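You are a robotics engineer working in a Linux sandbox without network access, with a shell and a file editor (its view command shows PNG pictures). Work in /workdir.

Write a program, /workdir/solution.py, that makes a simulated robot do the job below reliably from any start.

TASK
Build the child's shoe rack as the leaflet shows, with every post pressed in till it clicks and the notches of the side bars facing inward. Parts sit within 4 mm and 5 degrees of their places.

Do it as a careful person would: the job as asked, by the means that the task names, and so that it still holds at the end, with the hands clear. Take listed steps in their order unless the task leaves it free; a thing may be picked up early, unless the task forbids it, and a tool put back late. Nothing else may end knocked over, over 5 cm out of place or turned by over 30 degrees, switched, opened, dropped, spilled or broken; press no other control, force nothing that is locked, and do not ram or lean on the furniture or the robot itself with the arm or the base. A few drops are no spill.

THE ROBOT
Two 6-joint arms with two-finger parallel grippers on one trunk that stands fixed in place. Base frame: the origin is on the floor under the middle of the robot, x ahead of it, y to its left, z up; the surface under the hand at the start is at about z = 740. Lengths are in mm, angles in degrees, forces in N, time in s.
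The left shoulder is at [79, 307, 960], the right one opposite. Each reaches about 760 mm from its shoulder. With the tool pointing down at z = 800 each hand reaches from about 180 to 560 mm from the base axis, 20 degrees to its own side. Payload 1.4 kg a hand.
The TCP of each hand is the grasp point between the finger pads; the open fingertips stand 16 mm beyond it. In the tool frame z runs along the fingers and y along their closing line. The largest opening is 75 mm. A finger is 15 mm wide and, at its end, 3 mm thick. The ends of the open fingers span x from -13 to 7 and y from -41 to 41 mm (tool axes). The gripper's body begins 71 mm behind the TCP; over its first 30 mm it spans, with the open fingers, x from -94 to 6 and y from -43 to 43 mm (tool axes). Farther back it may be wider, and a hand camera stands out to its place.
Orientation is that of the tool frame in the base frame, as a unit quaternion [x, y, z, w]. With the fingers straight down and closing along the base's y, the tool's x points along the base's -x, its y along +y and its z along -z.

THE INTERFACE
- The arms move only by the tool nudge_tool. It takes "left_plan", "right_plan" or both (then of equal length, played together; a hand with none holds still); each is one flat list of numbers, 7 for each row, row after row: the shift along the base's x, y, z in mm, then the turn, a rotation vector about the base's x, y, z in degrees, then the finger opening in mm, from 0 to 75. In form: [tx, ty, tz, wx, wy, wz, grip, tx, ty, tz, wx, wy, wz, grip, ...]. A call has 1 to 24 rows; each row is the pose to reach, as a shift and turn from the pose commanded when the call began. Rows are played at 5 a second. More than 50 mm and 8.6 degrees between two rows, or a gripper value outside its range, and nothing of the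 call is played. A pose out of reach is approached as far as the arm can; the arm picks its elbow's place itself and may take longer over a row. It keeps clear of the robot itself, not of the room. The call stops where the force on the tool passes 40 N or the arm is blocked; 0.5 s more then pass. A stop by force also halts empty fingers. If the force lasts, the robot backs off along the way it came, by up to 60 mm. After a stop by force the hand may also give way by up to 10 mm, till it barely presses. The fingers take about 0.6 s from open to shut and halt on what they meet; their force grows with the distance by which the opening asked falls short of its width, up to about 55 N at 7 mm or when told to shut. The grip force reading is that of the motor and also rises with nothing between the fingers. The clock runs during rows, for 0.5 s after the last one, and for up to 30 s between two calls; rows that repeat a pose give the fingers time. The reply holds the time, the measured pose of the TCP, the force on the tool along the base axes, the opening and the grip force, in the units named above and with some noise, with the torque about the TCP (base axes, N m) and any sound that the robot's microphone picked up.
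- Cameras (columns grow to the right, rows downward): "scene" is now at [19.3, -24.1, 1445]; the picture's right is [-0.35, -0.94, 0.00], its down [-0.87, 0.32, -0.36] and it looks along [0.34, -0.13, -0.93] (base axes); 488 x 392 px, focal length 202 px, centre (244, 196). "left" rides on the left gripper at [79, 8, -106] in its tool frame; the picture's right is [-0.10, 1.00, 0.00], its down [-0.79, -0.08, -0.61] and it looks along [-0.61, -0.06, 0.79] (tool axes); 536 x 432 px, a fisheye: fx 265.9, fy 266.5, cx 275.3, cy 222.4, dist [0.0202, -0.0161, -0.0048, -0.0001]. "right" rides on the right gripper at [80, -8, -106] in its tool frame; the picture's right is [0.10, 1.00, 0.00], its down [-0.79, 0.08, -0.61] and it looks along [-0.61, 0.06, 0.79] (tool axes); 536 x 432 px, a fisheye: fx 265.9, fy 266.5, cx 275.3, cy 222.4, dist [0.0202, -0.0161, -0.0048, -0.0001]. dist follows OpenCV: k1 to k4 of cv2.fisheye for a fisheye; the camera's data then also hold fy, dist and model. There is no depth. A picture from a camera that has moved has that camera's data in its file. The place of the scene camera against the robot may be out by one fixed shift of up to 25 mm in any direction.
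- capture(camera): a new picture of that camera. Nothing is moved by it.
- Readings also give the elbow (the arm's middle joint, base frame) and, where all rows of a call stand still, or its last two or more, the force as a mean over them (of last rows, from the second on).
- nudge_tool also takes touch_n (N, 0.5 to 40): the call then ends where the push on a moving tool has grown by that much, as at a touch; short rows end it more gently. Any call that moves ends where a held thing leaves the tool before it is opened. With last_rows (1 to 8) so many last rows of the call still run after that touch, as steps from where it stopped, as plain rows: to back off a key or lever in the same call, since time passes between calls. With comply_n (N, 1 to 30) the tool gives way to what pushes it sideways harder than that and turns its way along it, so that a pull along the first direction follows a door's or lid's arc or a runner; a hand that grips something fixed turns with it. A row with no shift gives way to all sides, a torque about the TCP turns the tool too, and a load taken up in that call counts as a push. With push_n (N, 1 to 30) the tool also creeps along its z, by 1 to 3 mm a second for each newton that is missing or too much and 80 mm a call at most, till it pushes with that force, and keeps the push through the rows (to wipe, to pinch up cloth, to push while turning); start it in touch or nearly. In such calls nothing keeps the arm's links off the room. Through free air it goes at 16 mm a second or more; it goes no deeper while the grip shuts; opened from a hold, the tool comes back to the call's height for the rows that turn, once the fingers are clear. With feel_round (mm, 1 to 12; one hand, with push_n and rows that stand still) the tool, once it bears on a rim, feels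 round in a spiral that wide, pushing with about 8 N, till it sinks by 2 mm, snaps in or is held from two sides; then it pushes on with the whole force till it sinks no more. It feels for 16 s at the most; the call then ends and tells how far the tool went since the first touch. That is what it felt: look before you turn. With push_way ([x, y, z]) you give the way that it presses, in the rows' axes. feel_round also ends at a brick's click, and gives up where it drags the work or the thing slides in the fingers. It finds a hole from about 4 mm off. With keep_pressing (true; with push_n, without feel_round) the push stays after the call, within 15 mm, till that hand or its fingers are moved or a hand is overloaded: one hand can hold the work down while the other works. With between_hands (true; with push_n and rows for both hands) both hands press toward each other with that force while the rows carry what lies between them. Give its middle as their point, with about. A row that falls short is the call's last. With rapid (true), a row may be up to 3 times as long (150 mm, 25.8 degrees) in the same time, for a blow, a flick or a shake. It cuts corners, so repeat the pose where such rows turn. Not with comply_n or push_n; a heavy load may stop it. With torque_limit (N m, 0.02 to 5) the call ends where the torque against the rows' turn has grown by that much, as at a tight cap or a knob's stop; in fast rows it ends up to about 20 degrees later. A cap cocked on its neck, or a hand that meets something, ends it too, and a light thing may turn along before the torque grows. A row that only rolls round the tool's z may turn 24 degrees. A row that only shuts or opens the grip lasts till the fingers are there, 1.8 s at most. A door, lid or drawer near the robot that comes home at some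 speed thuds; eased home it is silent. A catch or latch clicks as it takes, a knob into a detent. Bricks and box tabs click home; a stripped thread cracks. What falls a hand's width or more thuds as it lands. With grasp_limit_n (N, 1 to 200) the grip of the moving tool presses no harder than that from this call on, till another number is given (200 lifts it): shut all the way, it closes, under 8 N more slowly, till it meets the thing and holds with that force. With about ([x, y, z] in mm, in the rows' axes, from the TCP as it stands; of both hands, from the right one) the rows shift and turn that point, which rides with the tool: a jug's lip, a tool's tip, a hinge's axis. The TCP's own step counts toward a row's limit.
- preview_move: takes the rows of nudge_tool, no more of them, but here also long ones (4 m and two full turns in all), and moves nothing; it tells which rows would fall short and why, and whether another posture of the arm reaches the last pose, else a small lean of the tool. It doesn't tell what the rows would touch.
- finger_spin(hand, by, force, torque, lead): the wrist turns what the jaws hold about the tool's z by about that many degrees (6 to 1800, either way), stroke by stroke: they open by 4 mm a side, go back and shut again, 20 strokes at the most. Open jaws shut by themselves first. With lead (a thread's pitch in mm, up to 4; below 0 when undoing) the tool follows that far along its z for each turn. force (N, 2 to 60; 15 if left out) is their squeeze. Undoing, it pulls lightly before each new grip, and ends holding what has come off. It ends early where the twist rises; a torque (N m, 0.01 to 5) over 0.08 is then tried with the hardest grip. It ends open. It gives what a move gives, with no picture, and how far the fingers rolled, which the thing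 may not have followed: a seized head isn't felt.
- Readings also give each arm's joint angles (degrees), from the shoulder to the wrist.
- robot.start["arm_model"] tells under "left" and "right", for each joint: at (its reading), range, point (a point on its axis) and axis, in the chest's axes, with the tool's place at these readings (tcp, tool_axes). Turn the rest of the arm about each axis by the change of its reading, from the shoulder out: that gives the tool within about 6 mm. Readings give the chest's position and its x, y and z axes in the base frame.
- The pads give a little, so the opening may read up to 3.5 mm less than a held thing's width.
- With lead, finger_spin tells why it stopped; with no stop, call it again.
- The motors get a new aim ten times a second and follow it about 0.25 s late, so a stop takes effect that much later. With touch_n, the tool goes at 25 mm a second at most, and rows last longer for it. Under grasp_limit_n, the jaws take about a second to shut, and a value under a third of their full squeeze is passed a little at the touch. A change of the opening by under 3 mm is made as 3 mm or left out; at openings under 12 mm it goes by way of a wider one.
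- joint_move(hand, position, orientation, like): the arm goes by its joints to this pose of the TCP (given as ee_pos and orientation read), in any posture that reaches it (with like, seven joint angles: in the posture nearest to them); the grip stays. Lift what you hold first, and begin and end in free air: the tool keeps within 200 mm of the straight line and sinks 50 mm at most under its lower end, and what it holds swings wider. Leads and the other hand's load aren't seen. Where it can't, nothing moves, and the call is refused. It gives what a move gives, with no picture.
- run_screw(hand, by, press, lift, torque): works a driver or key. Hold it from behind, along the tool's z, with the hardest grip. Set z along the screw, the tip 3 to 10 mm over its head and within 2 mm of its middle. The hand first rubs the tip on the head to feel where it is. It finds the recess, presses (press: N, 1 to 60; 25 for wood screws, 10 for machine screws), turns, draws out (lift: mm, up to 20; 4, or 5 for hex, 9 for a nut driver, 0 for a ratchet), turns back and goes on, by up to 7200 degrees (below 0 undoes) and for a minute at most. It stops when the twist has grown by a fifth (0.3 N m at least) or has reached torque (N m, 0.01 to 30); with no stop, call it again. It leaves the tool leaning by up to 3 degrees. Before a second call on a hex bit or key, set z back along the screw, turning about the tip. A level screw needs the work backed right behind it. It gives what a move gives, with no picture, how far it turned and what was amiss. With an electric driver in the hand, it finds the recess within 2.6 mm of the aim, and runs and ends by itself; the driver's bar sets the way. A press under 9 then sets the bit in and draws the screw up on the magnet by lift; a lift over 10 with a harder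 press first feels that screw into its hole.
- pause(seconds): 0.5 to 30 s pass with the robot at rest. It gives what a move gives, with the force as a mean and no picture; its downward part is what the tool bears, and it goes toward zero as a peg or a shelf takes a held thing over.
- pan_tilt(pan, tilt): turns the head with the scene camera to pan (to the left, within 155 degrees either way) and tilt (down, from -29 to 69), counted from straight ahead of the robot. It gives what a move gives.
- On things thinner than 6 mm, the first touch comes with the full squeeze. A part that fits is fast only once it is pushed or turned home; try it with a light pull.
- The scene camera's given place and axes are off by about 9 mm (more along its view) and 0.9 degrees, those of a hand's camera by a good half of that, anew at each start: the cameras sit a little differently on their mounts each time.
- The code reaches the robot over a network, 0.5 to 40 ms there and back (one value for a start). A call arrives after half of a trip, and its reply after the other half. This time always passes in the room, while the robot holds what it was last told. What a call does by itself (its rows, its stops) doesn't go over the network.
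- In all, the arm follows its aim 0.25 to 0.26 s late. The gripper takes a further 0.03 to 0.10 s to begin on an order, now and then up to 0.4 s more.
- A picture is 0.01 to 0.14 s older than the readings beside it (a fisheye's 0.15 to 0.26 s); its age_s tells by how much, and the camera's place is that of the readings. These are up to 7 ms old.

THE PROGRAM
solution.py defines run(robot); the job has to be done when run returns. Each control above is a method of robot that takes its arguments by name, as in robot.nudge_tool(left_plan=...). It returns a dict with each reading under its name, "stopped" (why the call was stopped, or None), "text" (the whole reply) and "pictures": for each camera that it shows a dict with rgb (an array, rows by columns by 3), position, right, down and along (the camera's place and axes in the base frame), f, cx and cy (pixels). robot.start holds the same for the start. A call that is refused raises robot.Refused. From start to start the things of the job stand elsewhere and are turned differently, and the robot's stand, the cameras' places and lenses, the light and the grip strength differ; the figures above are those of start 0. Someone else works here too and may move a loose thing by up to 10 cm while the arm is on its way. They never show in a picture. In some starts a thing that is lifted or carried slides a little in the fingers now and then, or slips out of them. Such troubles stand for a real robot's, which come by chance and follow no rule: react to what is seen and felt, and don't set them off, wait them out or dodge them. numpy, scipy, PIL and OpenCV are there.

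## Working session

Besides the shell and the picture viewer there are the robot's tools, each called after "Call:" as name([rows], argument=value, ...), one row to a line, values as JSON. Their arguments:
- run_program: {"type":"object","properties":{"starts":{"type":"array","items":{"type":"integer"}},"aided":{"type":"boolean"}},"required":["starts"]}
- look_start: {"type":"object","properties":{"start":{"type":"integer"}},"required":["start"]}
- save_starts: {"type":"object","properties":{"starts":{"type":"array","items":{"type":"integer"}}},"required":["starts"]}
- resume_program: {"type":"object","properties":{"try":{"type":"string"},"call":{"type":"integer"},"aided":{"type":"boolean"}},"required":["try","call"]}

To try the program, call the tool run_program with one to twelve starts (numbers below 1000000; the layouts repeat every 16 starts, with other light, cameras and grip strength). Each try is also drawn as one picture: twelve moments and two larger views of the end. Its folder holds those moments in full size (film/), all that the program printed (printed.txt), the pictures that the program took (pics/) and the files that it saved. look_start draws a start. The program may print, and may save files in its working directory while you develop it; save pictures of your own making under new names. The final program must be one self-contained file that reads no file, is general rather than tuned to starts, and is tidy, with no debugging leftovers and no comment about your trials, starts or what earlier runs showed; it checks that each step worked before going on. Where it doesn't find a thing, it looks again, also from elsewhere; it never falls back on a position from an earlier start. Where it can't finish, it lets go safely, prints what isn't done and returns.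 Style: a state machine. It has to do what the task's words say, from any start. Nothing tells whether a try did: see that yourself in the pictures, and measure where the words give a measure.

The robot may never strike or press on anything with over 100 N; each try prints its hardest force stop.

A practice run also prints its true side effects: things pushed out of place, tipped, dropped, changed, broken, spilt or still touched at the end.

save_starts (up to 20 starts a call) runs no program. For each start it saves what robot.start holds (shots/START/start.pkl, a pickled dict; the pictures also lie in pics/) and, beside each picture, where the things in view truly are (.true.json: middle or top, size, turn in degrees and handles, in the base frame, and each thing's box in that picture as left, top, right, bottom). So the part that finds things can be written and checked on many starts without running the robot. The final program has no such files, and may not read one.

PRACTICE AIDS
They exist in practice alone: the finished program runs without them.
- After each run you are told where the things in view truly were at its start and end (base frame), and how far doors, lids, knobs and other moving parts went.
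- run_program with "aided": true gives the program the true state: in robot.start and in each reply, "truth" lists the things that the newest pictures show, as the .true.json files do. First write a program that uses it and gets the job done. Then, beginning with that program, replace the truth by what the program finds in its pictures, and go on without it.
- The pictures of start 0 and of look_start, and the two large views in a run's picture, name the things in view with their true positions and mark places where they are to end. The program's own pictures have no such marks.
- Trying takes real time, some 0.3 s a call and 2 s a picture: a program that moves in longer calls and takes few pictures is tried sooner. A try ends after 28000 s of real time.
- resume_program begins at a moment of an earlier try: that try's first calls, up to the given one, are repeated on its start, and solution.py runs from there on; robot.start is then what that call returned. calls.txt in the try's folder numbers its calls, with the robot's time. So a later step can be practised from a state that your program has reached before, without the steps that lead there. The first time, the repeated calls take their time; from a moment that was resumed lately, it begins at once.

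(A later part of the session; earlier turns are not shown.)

View /workdir/runs/022_start7/film.png

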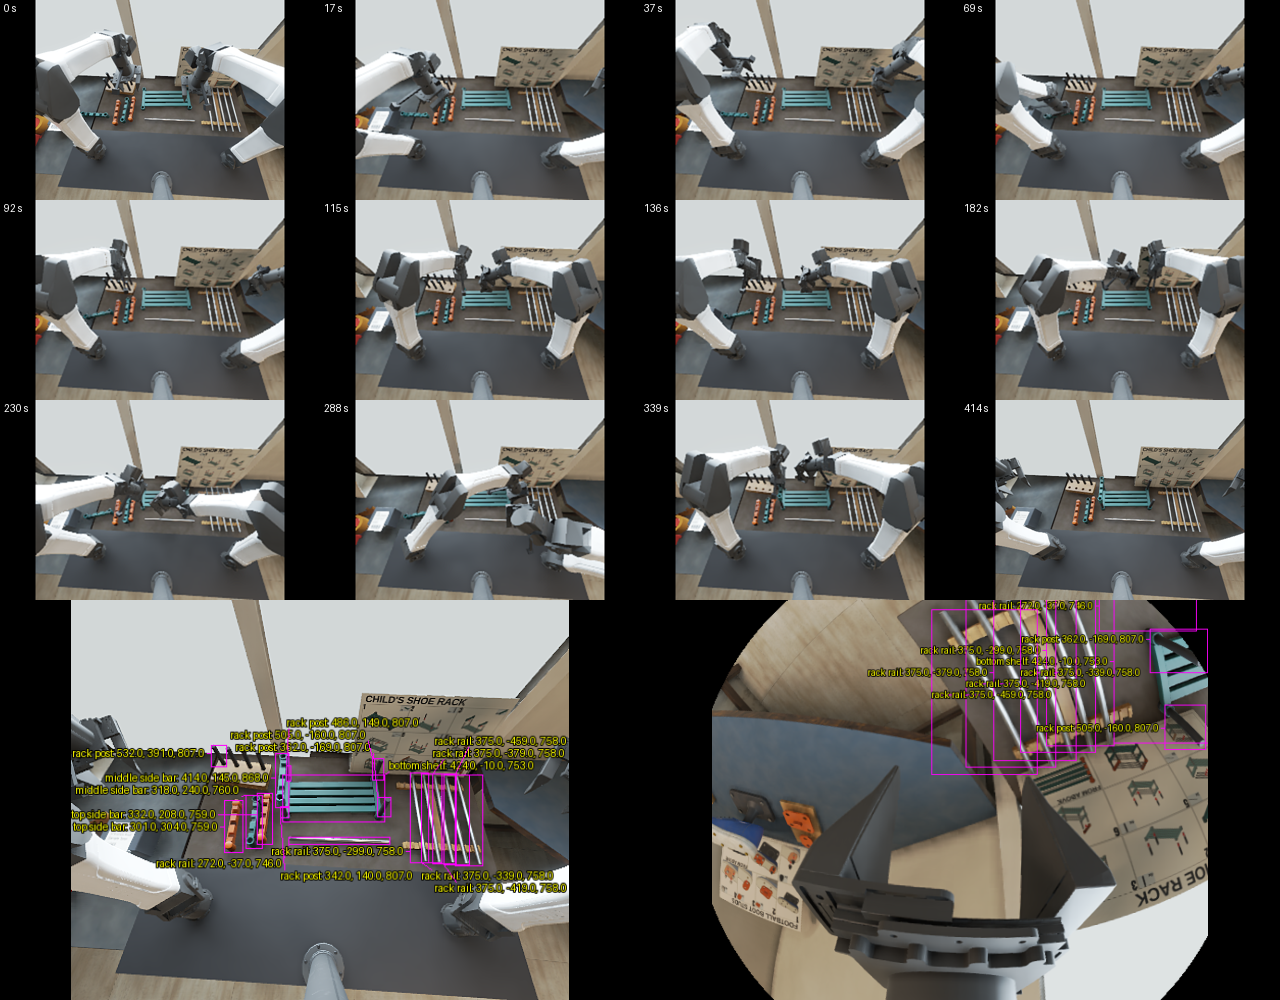

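```bash
cd /workdir; grep -H "slipped\|has been moved\|not where" runs/*/printed.txt | cut -c1-170; for d in runs/02[12]*; do echo $d; grep -h "left the\|leaves\|thud\|slip" $d/trace.txt | cut -c1-260 | head -5; done
```

```text
runs/014_start4/printed.txt:lower far left post, press: the post has been moved
runs/015_start4/printed.txt:right middle bar, recover: the middle bar has slipped out of the fingers
runs/015_start4/printed.txt:right middle bar, pick: the middle bar has been moved
runs/017_start4/printed.txt:right top bar, pick: the top bar is not where it was
runs/018_start1/printed.txt:lower far right post, press: the post is not where it was
runs/021_start2/printed.txt:lower near rail, review: the shelf is not where it was
runs/022_start14/printed.txt:lower middle rail, pick: the rail is not where it was
runs/022_start14/printed.txt:lower middle rail, pick: the rail is not where it was
runs/022_start14/printed.txt:lower near rail, pick: the rail is not where it was
runs/022_start14/printed.txt:lower near rail, pick: the rail is not where it was
runs/022_start14/printed.txt:lower near rail, pick: the rail is not where it was
runs/022_start14/printed.txt:lower near rail, pick: the rail is not where it was
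runs/022_start14/printed.txt:lower near rail, pick: the rail is not where it was
runs/022_start14/printed.txt:right top bar, pick: the top bar is not where it was
runs/022_start4/printed.txt:lower middle rail, pick: the rail is not where it was
runs/022_start7/printed.txt:lower far left post, pick: the middle bar has slipped out of the fingers
runs/022_start8/printed.txt:lower middle rail, pick: the rail is not where it was
runs/022_start8/printed.txt:lower near rail, pick: the rail is not where it was
runs/022_start9/printed.txt:lower far left post, pick: the middle bar has been moved
runs/022_start9/printed.txt:lower middle rail, pick: the rail is not where it was
runs/022_start9/printed.txt:lower middle rail, pick: the rail is not where it was
runs/022_start9/printed.txt:lower middle rail, pick: the rail is not where it was
runs/022_start9/printed.txt:lower near rail, pick: the rail is not where it was
runs/022_start9/printed.txt:lower near rail, pick: the rail is not where it was
runs/022_start9/printed.txt:lower near rail, pick: the rail is not where it was
runs/022_start9/printed.txt:upper middle rail, pick: the rail is not where it was
runs/022_start9/printed.txt:upper middle rail, pick: the rail is not where it was
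runs/021_start0
runs/021_start2
runs/021_start3
      #591 t=850 right 2 rows [ 311.1 -314.7  822.9] F [0.1 0.2 2.4] w 39.8 heard: thud | stops so far: 1
      #593 t=852 right 6 rows [ 311.6 -315.   880. ] F [ 0.7 -0.5 -2.2] w 39.8 heard: thud | stops so far: 1
runs/021_start5
runs/022_start1
runs/022_start10
runs/022_start14
runs/022_start4
runs/022_start6
runs/022_start7
  TROUBLE the middle bar has slipped out of the fingers
runs/022_start8
runs/022_start9
```

```bash
cd /workdir; for s in 1 4 8 9 10 14; do echo == $s; cat runs/022_start$s/printed.txt | cut -c1-200; done; grep -n -B14 "TROUBLE the rail is not where" runs/022_start4/trace.txt | cut -c1-260 | head -70
```

```text
== 1
The rack is built.
calls 618 real 1828 {'preview_move': 96, 'preview_move n': 97, 'nudge_tool': 1288, 'nudge_tool n': 330, 'capture': 178, 'capture n': 102, 'pause': 136, 'pause n': 89}
== 4
lower middle rail, pick: the rail is not where it was
The rack is built.
calls 624 real 1864 {'preview_move': 103, 'preview_move n': 91, 'nudge_tool': 1290, 'nudge_tool n': 330, 'capture': 190, 'capture n': 108, 'pause': 143, 'pause n': 95}
== 8
lower far right post: stopped in row 6 (left hand): the arm was blocked; the commanded pose is now the measured one
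lower far right post, secure: the post has missed its socket
lower far right post: stopped in row 6 (left hand): the arm was blocked; the commanded pose is now the measured one
lower middle rail, pick: the rail is not where it was
lower near rail, pick: the rail is not where it was
lower near rail, secure: a move fell short
The rack is built.
calls 675 real 1978 {'preview_move': 95, 'preview_move n': 90, 'nudge_tool': 1426, 'nudge_tool n': 377, 'capture': 193, 'capture n': 111, 'pause': 143, 'pause n': 97}
== 9
lower far left post, pick: the middle bar has been moved
lower far right post: stopped in row 7 (left hand): the arm was blocked; the commanded pose is now the measured one
lower middle rail, pick: the rail is not where it was
lower middle rail, pick: the rail is not where it was
lower middle rail, pick: the rail is not where it was
lower near rail, pick: the rail is not where it was
lower near rail, pick: the rail is not where it was
lower near rail, pick: the rail is not where it was
upper far right post, fit: the post or the shelf has moved
upper near right post: stopped in row 9 (left hand): the arm was blocked; the commanded pose is now the measured one
right top bar, fit: the top bar doesn't go in
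right top bar, fit: the top bar doesn't go in
upper middle rail, pick: the rail is not where it was
upper middle rail, pick: the rail is not where it was
The rack is built.
calls 715 real 2083 {'preview_move': 116, 'preview_move n': 106, 'nudge_tool': 1443, 'nudge_tool n': 364, 'capture': 217, 'capture n': 130, 'pause': 172, 'pause n': 115}
== 10
lower near right post, fit: the post and its seat are not seen well enough
upper near right post: stopped in row 7 (left hand): the arm was blocked; the commanded pose is now the measured one
The rack is built.
calls 683 real 1990 {'preview_move': 128, 'preview_move n': 109, 'nudge_tool': 1359, 'nudge_tool n': 355, 'capture': 196, 'capture n': 116, 'pause': 154, 'pause n': 103}
== 14
lower far right post: stopped in row 7 (left hand): the arm was blocked; the commanded pose is now the measured one
lower middle rail, pick: the rail is not where it was
lower middle rail, pick: the rail is not where it was
lower near rail, pick: the rail is not where it was
lower near rail, pick: the rail is not where it was
lower near rail, pick: the rail is not where it was
lower near rail, pick: the rail is not where it was
lower near rail, pick: the rail is not where it was
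right top bar, pick: the top bar is not where it was
left top bar, fit: the top bar doesn't go in
left top bar, fit: the top bar doesn't go in
left top bar, fit: the top bar doesn't go in
left top bar, fit: the top bar doesn't go in
left top bar, fit: the top bar doesn't go in
left top bar, fit: the top bar doesn't go in
left top bar, fit: the top bar doesn't go in
left top bar, fit: the top bar doesn't go in
left top bar, fit: the top bar doesn't go in
left top bar, fit: the top bar doesn't go in
left top bar, fit: the top bar doesn't go in
Not done: left top bar, right top bar, upper far rail, upper middle rail, upper near rail
calls 823 real 2476 {'preview_move': 144, 'preview_move n': 116, 'nudge_tool': 1632, 'nudge_tool n': 393, 'capture': 281, 'capture n': 168, 'pause': 235, 'pause n': 146}
287-      #266 t=414 right 7 rows [475.8 -71.3 897.6] F [ 0.1 -0.6  2.2] w 10.9 
288-      #267 t=415 right 5 rows [476.  -85.8 898.8] F [4.1 4.6 0.1] w 10.9 
289-      #268 t=417 right 5 rows [475.4 -82.  887.4] F [-5.5 -4.  -1.1] w 10.9 
290-       height 3.0
291-#268 secure: lower far rail 
292-      #269 t=418 right 2 rows [475.9 -82.1 887.8] F [0.6 0.2 0.3] w 29.8 
293-      #270 t=420 right 7 rows [475.8 -84.1 946.6] F [-0.6 -0.7 -2.8] w 29.8 
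294-#270 choose: lower far rail 
295-#270 pick: lower middle rail ('right', 1.7, array([ 460.5, -421. ,  762.7]), array([ 0.3, -0. , -0.9]))
296-      #272 t=426 right 24 rows [ 469.4 -416.9  821.9] F [ 0.7 -1.   1.6] w 29.8 
297-      #273 t=427 right 2 rows [ 471.3 -417.6  822.2] F [0.  0.2 1.6] w 29.8 
298-    look #274 right 1.3s known 20 ra2:59/98 ra16:37/74 ra18:37/65 ra15:48/51 ra20:45/69 po5:112/63 sh0:95/43 | shelf [-8.4 -4.5 -0.3]; rail [-9.7 -3.2  0.3]
299-      #276 t=432 right 10 rows [ 472.  -417.1  853.8] F [-1.2 -0.1  1. ] w 29.8 
300-    look #277 right 1.2s known 18 ra2:34/118 ra18:40/72 ra16:40/72 ra15:46/56 ra20:50/71 po5:107/64 mi12:100/26 sh0:97/63 | shelf [-8.6 -4.7 -0.3]
301:  TROUBLE the rail is not where it was
```

```bash
cd /workdir; sed -n 262,335p src/d_sight.py; grep -n -B8 -A3 "TROUBLE the rail is not where" runs/022_start9/trace.txt | grep -v "      #" | cut -c1-220 | head -60;  grep -n -B8 -A3 "TROUBLE the rail is not where" runs/022_start14/trace.txt | grep -v "      #" | cut -c1-220 | head -30
```

```text
        residual = offset - J @ x
        information = H[:6, :6] - np.outer(H[6, :6], H[6, :6]) / (H[6, 6] + prior[6, 6])
        floor = spread(1.2, 4) if own else spread(0.2, 0.4 / norm(np.ptp(points, axis=0)) / DEG)
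        floor = carried(floor, at(*points.mean(0)), np.eye(4)) * max(1, norm(apply(X, points).mean(0)) / view.focal[0]) ** 2
        blunt = np.linalg.inv(np.eye(6) + information @ floor)
        share = np.mean(found & (np.abs(residual) < 1.2))
        return Fit(X, blunt @ information, -blunt @ J[:, :6].T @ (weight * residual), share, len(J))

    @staticmethod
    def fit_rod(view, kind, X, doubt, points, ends):
        """Fits a rod by its sides, and by those ends whose faces don't mirror the light into the camera."""
        eye, rim = inv(X)[:3, 3], np.abs(points[:, 2]) >= kind.length / 2
        side, sides = unit(np.cross(UP, eye)), points[~rim]
        if len(sides) < 12:
            return None
        J = np.array([np.r_[side, np.cross(z * UP, side)] for z in (sides[:, 2].min(), sides[:, 2].max())])
        offsets, score, pixel = view.rod_sides(X, sides, side, J @ doubt @ J.T + 0.3 * np.eye(2))
        noise = np.full(2, (0.3 + 0.4 * pixel) * (1 + (kind is RAIL)) * max(1, 0.6 / max(score, 0.1)))

        def best_twist():
            return doubt @ J.T @ np.linalg.solve(J @ doubt @ J.T + np.diag(noise ** 2), offsets)
        aside = X @ twist(best_twist())
        for end in (points[rim & (points[:, 2] * way > 0)] for way in (-1, 1) if ends):
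            if len(end) > 2 and (kind is RAIL or np.sign(end[0, 2]) * eye[2] < kind.length / 2):
                square = unit(np.cross(side, end.mean(0) - eye))
                row = np.r_[square, np.cross(end.mean(0), square)]
                shift = view.rod_end(aside, end, 3 * np.sqrt(row @ doubt @ row) / abs(square[2]))
                if np.isfinite(shift):
                    offsets = np.r_[offsets, shift * square[2] + row @ local(X, aside)]
                    J, noise = np.vstack([J, row]), np.r_[noise, (0.5 + pixel) * (1 + (kind is RAIL))]
        x, weighted = best_twist(), J.T / noise ** 2
        return Fit(X @ twist(x), weighted @ J, -weighted @ (offsets - J @ x), score / 0.7, len(points))

    def follow(self, view, thing):
        """Refines a known thing's pose, and counts whether it was seen or missed.

        A rail in the air or on the rack mirrors too much to be made out.
        """
        belief, own = self.belief, thing.hand == view.name
        if thing.kind is RAIL and (thing.hand or thing.base is belief.shelf):
            return None
        X = inv(belief.camera(view.name)) @ belief.where(thing)
        doubt = belief.doubt(thing, belief.camera_moves(view.name))
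        fit = self.fit(view, thing.kind, X, doubt, self.surroundings(view.name, [thing]), own)
        if fit and fit.share > self.least_share(thing):
            belief.observe_thing(view.name, thing, fit)
            thing.seen, thing.misses = thing.seen + 1, 0
            if thing.kind in BARS and not thing.built and abs(thing.side) < 2:
                self.tell_side(view, thing, fit.pose)
        elif fit and fit.count > (90 if thing.kind is SHELF else 25) and (fit.share < 0.35 or thing.misses):
            thing.misses += 1
        return fit

    @staticmethod
    def least_share(thing):
        """How much of its outline a thing has to show. A shelf that is off by one slat still shows over half of it."""
        return max(0.5, 0.78 - 0.02 * thing.misses) if thing.kind is SHELF and thing.misses else 0.5

    def follow_all(self, view, things):
        """Follows the things, the largest in the picture first, since they steady the camera's pose for the rest."""
        back = inv(self.belief.camera(view.name))

        def prominence(thing):
            balls = moved_balls(back @ self.belief.where(thing), thing.kind.balls)
            return np.sum(view.shows(balls[:, :3]) * np.sqrt(balls[:, 3]) / norm(balls[:, :3])) * (1 - 0.7 * thing.kind.round)
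        return {thing: self.follow(view, thing) for thing in sorted(things, key=prominence, reverse=True)}

    def follow_known(self, view):
        """Follows all things. Where several are missed at once, it is the arm that is not where it was believed to be."""
        belief = self.belief
        misses = {thing: thing.misses for thing in belief.known()}
        fits = self.follow_all(view, misses)
        missed = [t.misses > misses[t] for t, fit in fits.items() if fit and not (t.base or t.hand or t.kind.round)]
        if sum(missed) > 1 and np.mean(missed) >= 0.5:
284-#252 choose: lower far rail 
285-#252 pick: lower middle rail ('right', 1.5, array([ 414.2, -376. ,  764.4]), array([-0., -0., -1.]))
288-    look #256 right 0.2s known 21 ra2:71/84 sh0:93/72 ra16:19/65 ra18:46/53 ra20:82/65 ra15:17/43 ra17:13/39 po6:85/31 | shelf [ 0.1  7.9 -0.4]; rail [ 5.7 10.8  0.4]
290-    look #259 right 0.3s known 21 ra2:69/100 sh0:87/94 ra16:15/76 ra18:46/58 ra20:83/74 ra15:7/47 ra17:4/51 mi11:100/21 po6:86/56 po3:90/32 | shelf [-0.   8.  -0.4]; rail [ 5.5 10.8  0.4]
291:  TROUBLE the rail is not where it was
292-#260 recover: lower middle rail 
293-#260 choose: lower middle rail 
294-#260 pick: lower middle rail ('right', 2.7, array([ 415.4, -415.4,  764.4]), array([-0., -0., -1.]))
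296-    look #262 right 0.3s known 19 ra2:62/89 ra15:21/64 ra18:35/63 ra17:19/53 ra20:88/56 sh0:95/59 | shelf [ 0.3  8.2 -0.4]
297:  TROUBLE the rail is not where it was
298-#263 recover: lower middle rail 
299-#263 choose: lower middle rail 
300-#263 pick: lower middle rail ('right', 4.1, array([ 415.4, -374.6,  764.3]), array([-0., -0., -1.]))
302-    look #265 right 0.3s known 21 ra2:57/105 ra16:23/64 sh0:92/72 ra18:8/53 ra20:80/65 po6:80/27 | shelf [ 0.4  8.3 -0.4]; rail [ 6.  11.4  0.3]
304-    look #268 right 0.3s known 20 ra2:70/97 sh0:86/96 ra16:11/76 ra20:85/74 ra18:42/59 ra15:11/47 mi11:100/18 ra17:7/51 po6:84/54 po3:94/34 | shelf [ 0.3  8.3 -0.4]; rail [ 6.  11.5  0.3]
305:  TROUBLE the rail is not where it was
306-#269 recover: lower middle rail 
307-#269 choose: lower middle rail 
308-#269 pick: lower middle rail ('right', 4.7, array([ 413.6, -217. ,  764. ]), array([-0. ,  0.3, -1. ]))
--
329-#287 choose: lower middle rail 
330-#287 pick: lower near rail ('right', 1.4, array([ 415.7, -375.2,  764.4]), array([-0., -0., -1.]))
332-    look #290 right 0.3s known 21 ra2:75/85 ra16:22/66 sh0:92/71 ra18:19/54 ra15:21/39 ra17:20/41 po6:79/24 | shelf [ 0.2  7.7 -0.5]; rail [ 6.9 11.4  0.3]
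334-    look #293 right 0.3s known 21 ra2:70/107 sh0:90/96 ra16:17/76 ra18:14/59 ra15:19/46 ra17:4/50 mi11:100/18 po6:87/54 po3:95/31 | shelf [-0.1  7.8 -0.4]; rail [ 6.6 11.4  0.3]
335:  TROUBLE the rail is not where it was
336-#294 recover: lower near rail 
337-#294 choose: lower near rail 
338-#294 pick: lower near rail ('right', 2.7, array([ 414.7, -414.9,  762.8]), array([ 0.3,  0. , -0.9]))
340-    look #297 right 0.2s known 18 ra2:58/73 ra15:24/72 ra17:29/58 ra18:25/65 po3:113/42 sh0:82/57 | shelf [ 0.2  8.2 -0.5]
341:  TROUBLE the rail is not where it was
342-#298 recover: lower near rail 
343-#298 choose: lower near rail 
344-#298 pick: lower near rail ('right', 4.0, array([ 414.4, -374.3,  762.8]), array([ 0.3,  0. , -0.9]))
346-    look #300 right 0.3s known 21 ra2:63/103 ra16:25/72 sh0:83/72 po3:110/40 po6:96/16 | shelf [ 0.1  8.1 -0.5]; rail [ 6.8 11.6  0.3]
348-    look #303 right 0.3s known 21 ra2:63/90 sh0:86/81 mi11:87/52 ra16:21/69 ra18:29/64 ra15:20/55 ra17:24/58 po3:104/64 po6:96/43 | shelf [ 0.2  8.1 -0.4]; rail [ 6.7 11.6  0.3]
349:  TROUBLE the rail is not where it was
350-#304 recover: lower near rail 
351-#304 choose: lower near rail 
352-#304 pick: lower near rail ('right', 3.4, array([ 417. , -294.4,  768.8]), array([-0., -0., -1.]))
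--
756-#654 choose: upper far rail 
757-#654 pick: upper middle rail ('right', 4.1, array([ 416.8, -376.2,  764.3]), array([-0., -0., -1.]))
760-    look #658 right 0.2s known 21 ra2:78/89 ra16:16/66 sh0:91/69 ra17:15/40 po6:87/26 | shelf [ 2.4  6.7 -0.8]; rail [8.1 8.6 0.3]
762-    look #661 right 0.2s known 21 ra2:76/116 sh0:88/96 ra16:47/76 mi11:100/20 ra17:4/45 po6:86/56 po3:85/33 | shelf [ 2.   7.  -0.7]; rail [8.1 8.8 0.3]
763:  TROUBLE the rail is not where it was
764-#662 recover: upper middle rail 
765-#662 choose: upper middle rail 
766-#662 pick: upper middle rail ('right', 6.8, array([ 417.1, -334.1,  764.3]), array([-0., -0., -1.]))
768-    look #664 right 0.3s known 20 ra2:68/88 sh0:80/91 ra17:33/65 po6:84/51 | shelf [ 2.1  7.2 -0.7]
769:  TROUBLE the rail is not where it was
770-#665 recover: upper middle rail 
771-#665 choose: upper middle rail 
772-#665 pick: upper middle rail ('right', 7.3, array([ 415.7, -374.3,  762.9]), array([ 0.3,  0. , -0.9]))
337-#320 choose: lower far rail 
338-#320 pick: lower middle rail ('right', 2.5, array([ 374. , -376.4,  764.7]), array([-0., -0., -1.]))
340-    look #323 right 0.3s known 21 ra2:78/87 sh0:89/93 ra16:26/74 ra18:47/58 ra15:27/42 ra20:56/68 ra17:14/44 po8:83/28 | shelf [ 1.   5.4 -0.5]; rail [5.6 7.5 0.4]
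342-    look #326 right 0.2s known 21 ra2:71/111 sh0:84/133 ra16:23/83 ra20:54/86 ra18:40/64 ra15:29/53 ra17:18/51 po8:92/52 po9:85/22 | shelf [ 1.3  5.5 -0.5]; rail [5.6 7.5 0.4]
343:  TROUBLE the rail is not where it was
344-#327 recover: lower middle rail 
345-#327 choose: lower middle rail 
346-#327 pick: lower middle rail ('right', 2.9, array([ 418.6, -414.5,  762.9]), array([ 0.3,  0. , -0.9]))
348-    look #330 right 0.3s known 19 ra2:57/82 ra15:28/76 ra17:34/64 ra18:13/75 ra20:75/63 po9:111/50 sh0:94/47 | shelf [ 1.5  5.8 -0.5]
349:  TROUBLE the rail is not where it was
350-#331 recover: lower middle rail 
351-#331 choose: lower middle rail 
352-#331 pick: lower middle rail ('right', 3.0, array([ 373.4, -214.9,  764.6]), array([-0., -0., -1.]))
--
374-#350 choose: lower middle rail 
375-#350 pick: lower near rail ('right', 1.6, array([ 420. , -414.6,  762.9]), array([ 0.3,  0. , -0.9]))
377-    look #353 right 0.3s known 21 ra2:59/83 ra15:29/76 ra18:15/75 ra16:35/49 ra17:35/64 po9:111/52 sh0:100/48 | shelf [ 0.7  5.  -0.5]; rail [7.2 9.6 0.5]
379-    look #356 right 0.3s known 21 ra2:60/95 ra17:33/72 ra15:31/74 ra18:26/77 mi11:85/34 ra16:35/60 po9:106/64 sh0:96/57 | shelf [ 1.4  5.5 -0.5]; rail [7.7 9.8 0.5]
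380:  TROUBLE the rail is not where it was
381-#357 recover: lower near rail 
382-#357 choose: lower near rail 
383-#357 pick: lower near rail ('right', 2.7, array([ 376.5, -374.8,  764.7]), array([-0., -0., -1.]))
385-    look #360 right 0.4s known 19 ra2:76/96 sh0:91/95 ra16:30/68 ra18:19/59 ra17:16/45 po8:89/23 | shelf [ 1.9  6.1 -0.5]; rail [7.4 9.8 0.4]
387-    look #363 right 0.2s known 21 ra2:62/146 sh0:83/133 ra16:22/83 ra15:29/54 po8:88/51 po9:84/22 | shelf [ 2.1  6.4 -0.5]; rail [7.5 9.7 0.4]
388:  TROUBLE the rail is not where it was
389-#364 recover: lower near rail 
390-#364 choose: lower near rail 
391-#364 pick: lower near rail ('right', 3.1, array([ 420.7, -414.5,  762.9]), array([ 0.3,  0. , -0.9]))
393-    look #367 right 0.3s known 21 ra2:57/90 ra15:30/76 ra17:31/63 ra18:18/72 po9:110/50 sh0:100/50 | shelf [ 2.1  6.4 -0.5]; rail [8.1 9.7 0.5]
395-    look #370 right 0.3s known 20 ra2:59/93 ra17:32/72 ra15:33/74 ra18:29/77 mi11:83/30 ra16:34/58 po9:107/64 sh0:95/57 | shelf [ 2.   6.3 -0.5]
```

```bash
cd /workdir; python - <<'EOF'
import sys; sys.path[:0]=['/workdir']
import cv2
from mont import mont
ims=[cv2.imread(f'runs/022_start4/over/{n}.jpg') for n in ('274','277')]
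import glob,re
for s in (9,14):
    t=open(f'runs/022_start{s}/trace.txt').read().split('TROUBLE the rail is not where')
    for k in (0,2):
        n=re.findall(r'look #(\d+)',t[k])[-2]; ims.append(cv2.imread(f'runs/022_start{s}/over/{n}.jpg')); print(s,n)
mont([cv2.resize(i,None,fx=.75,fy=.75,interpolation=cv2.INTER_AREA) for i in ims],'v/a.png',3,1)
EOF
```

```text
9 256
9 265
14 323
14 353
```

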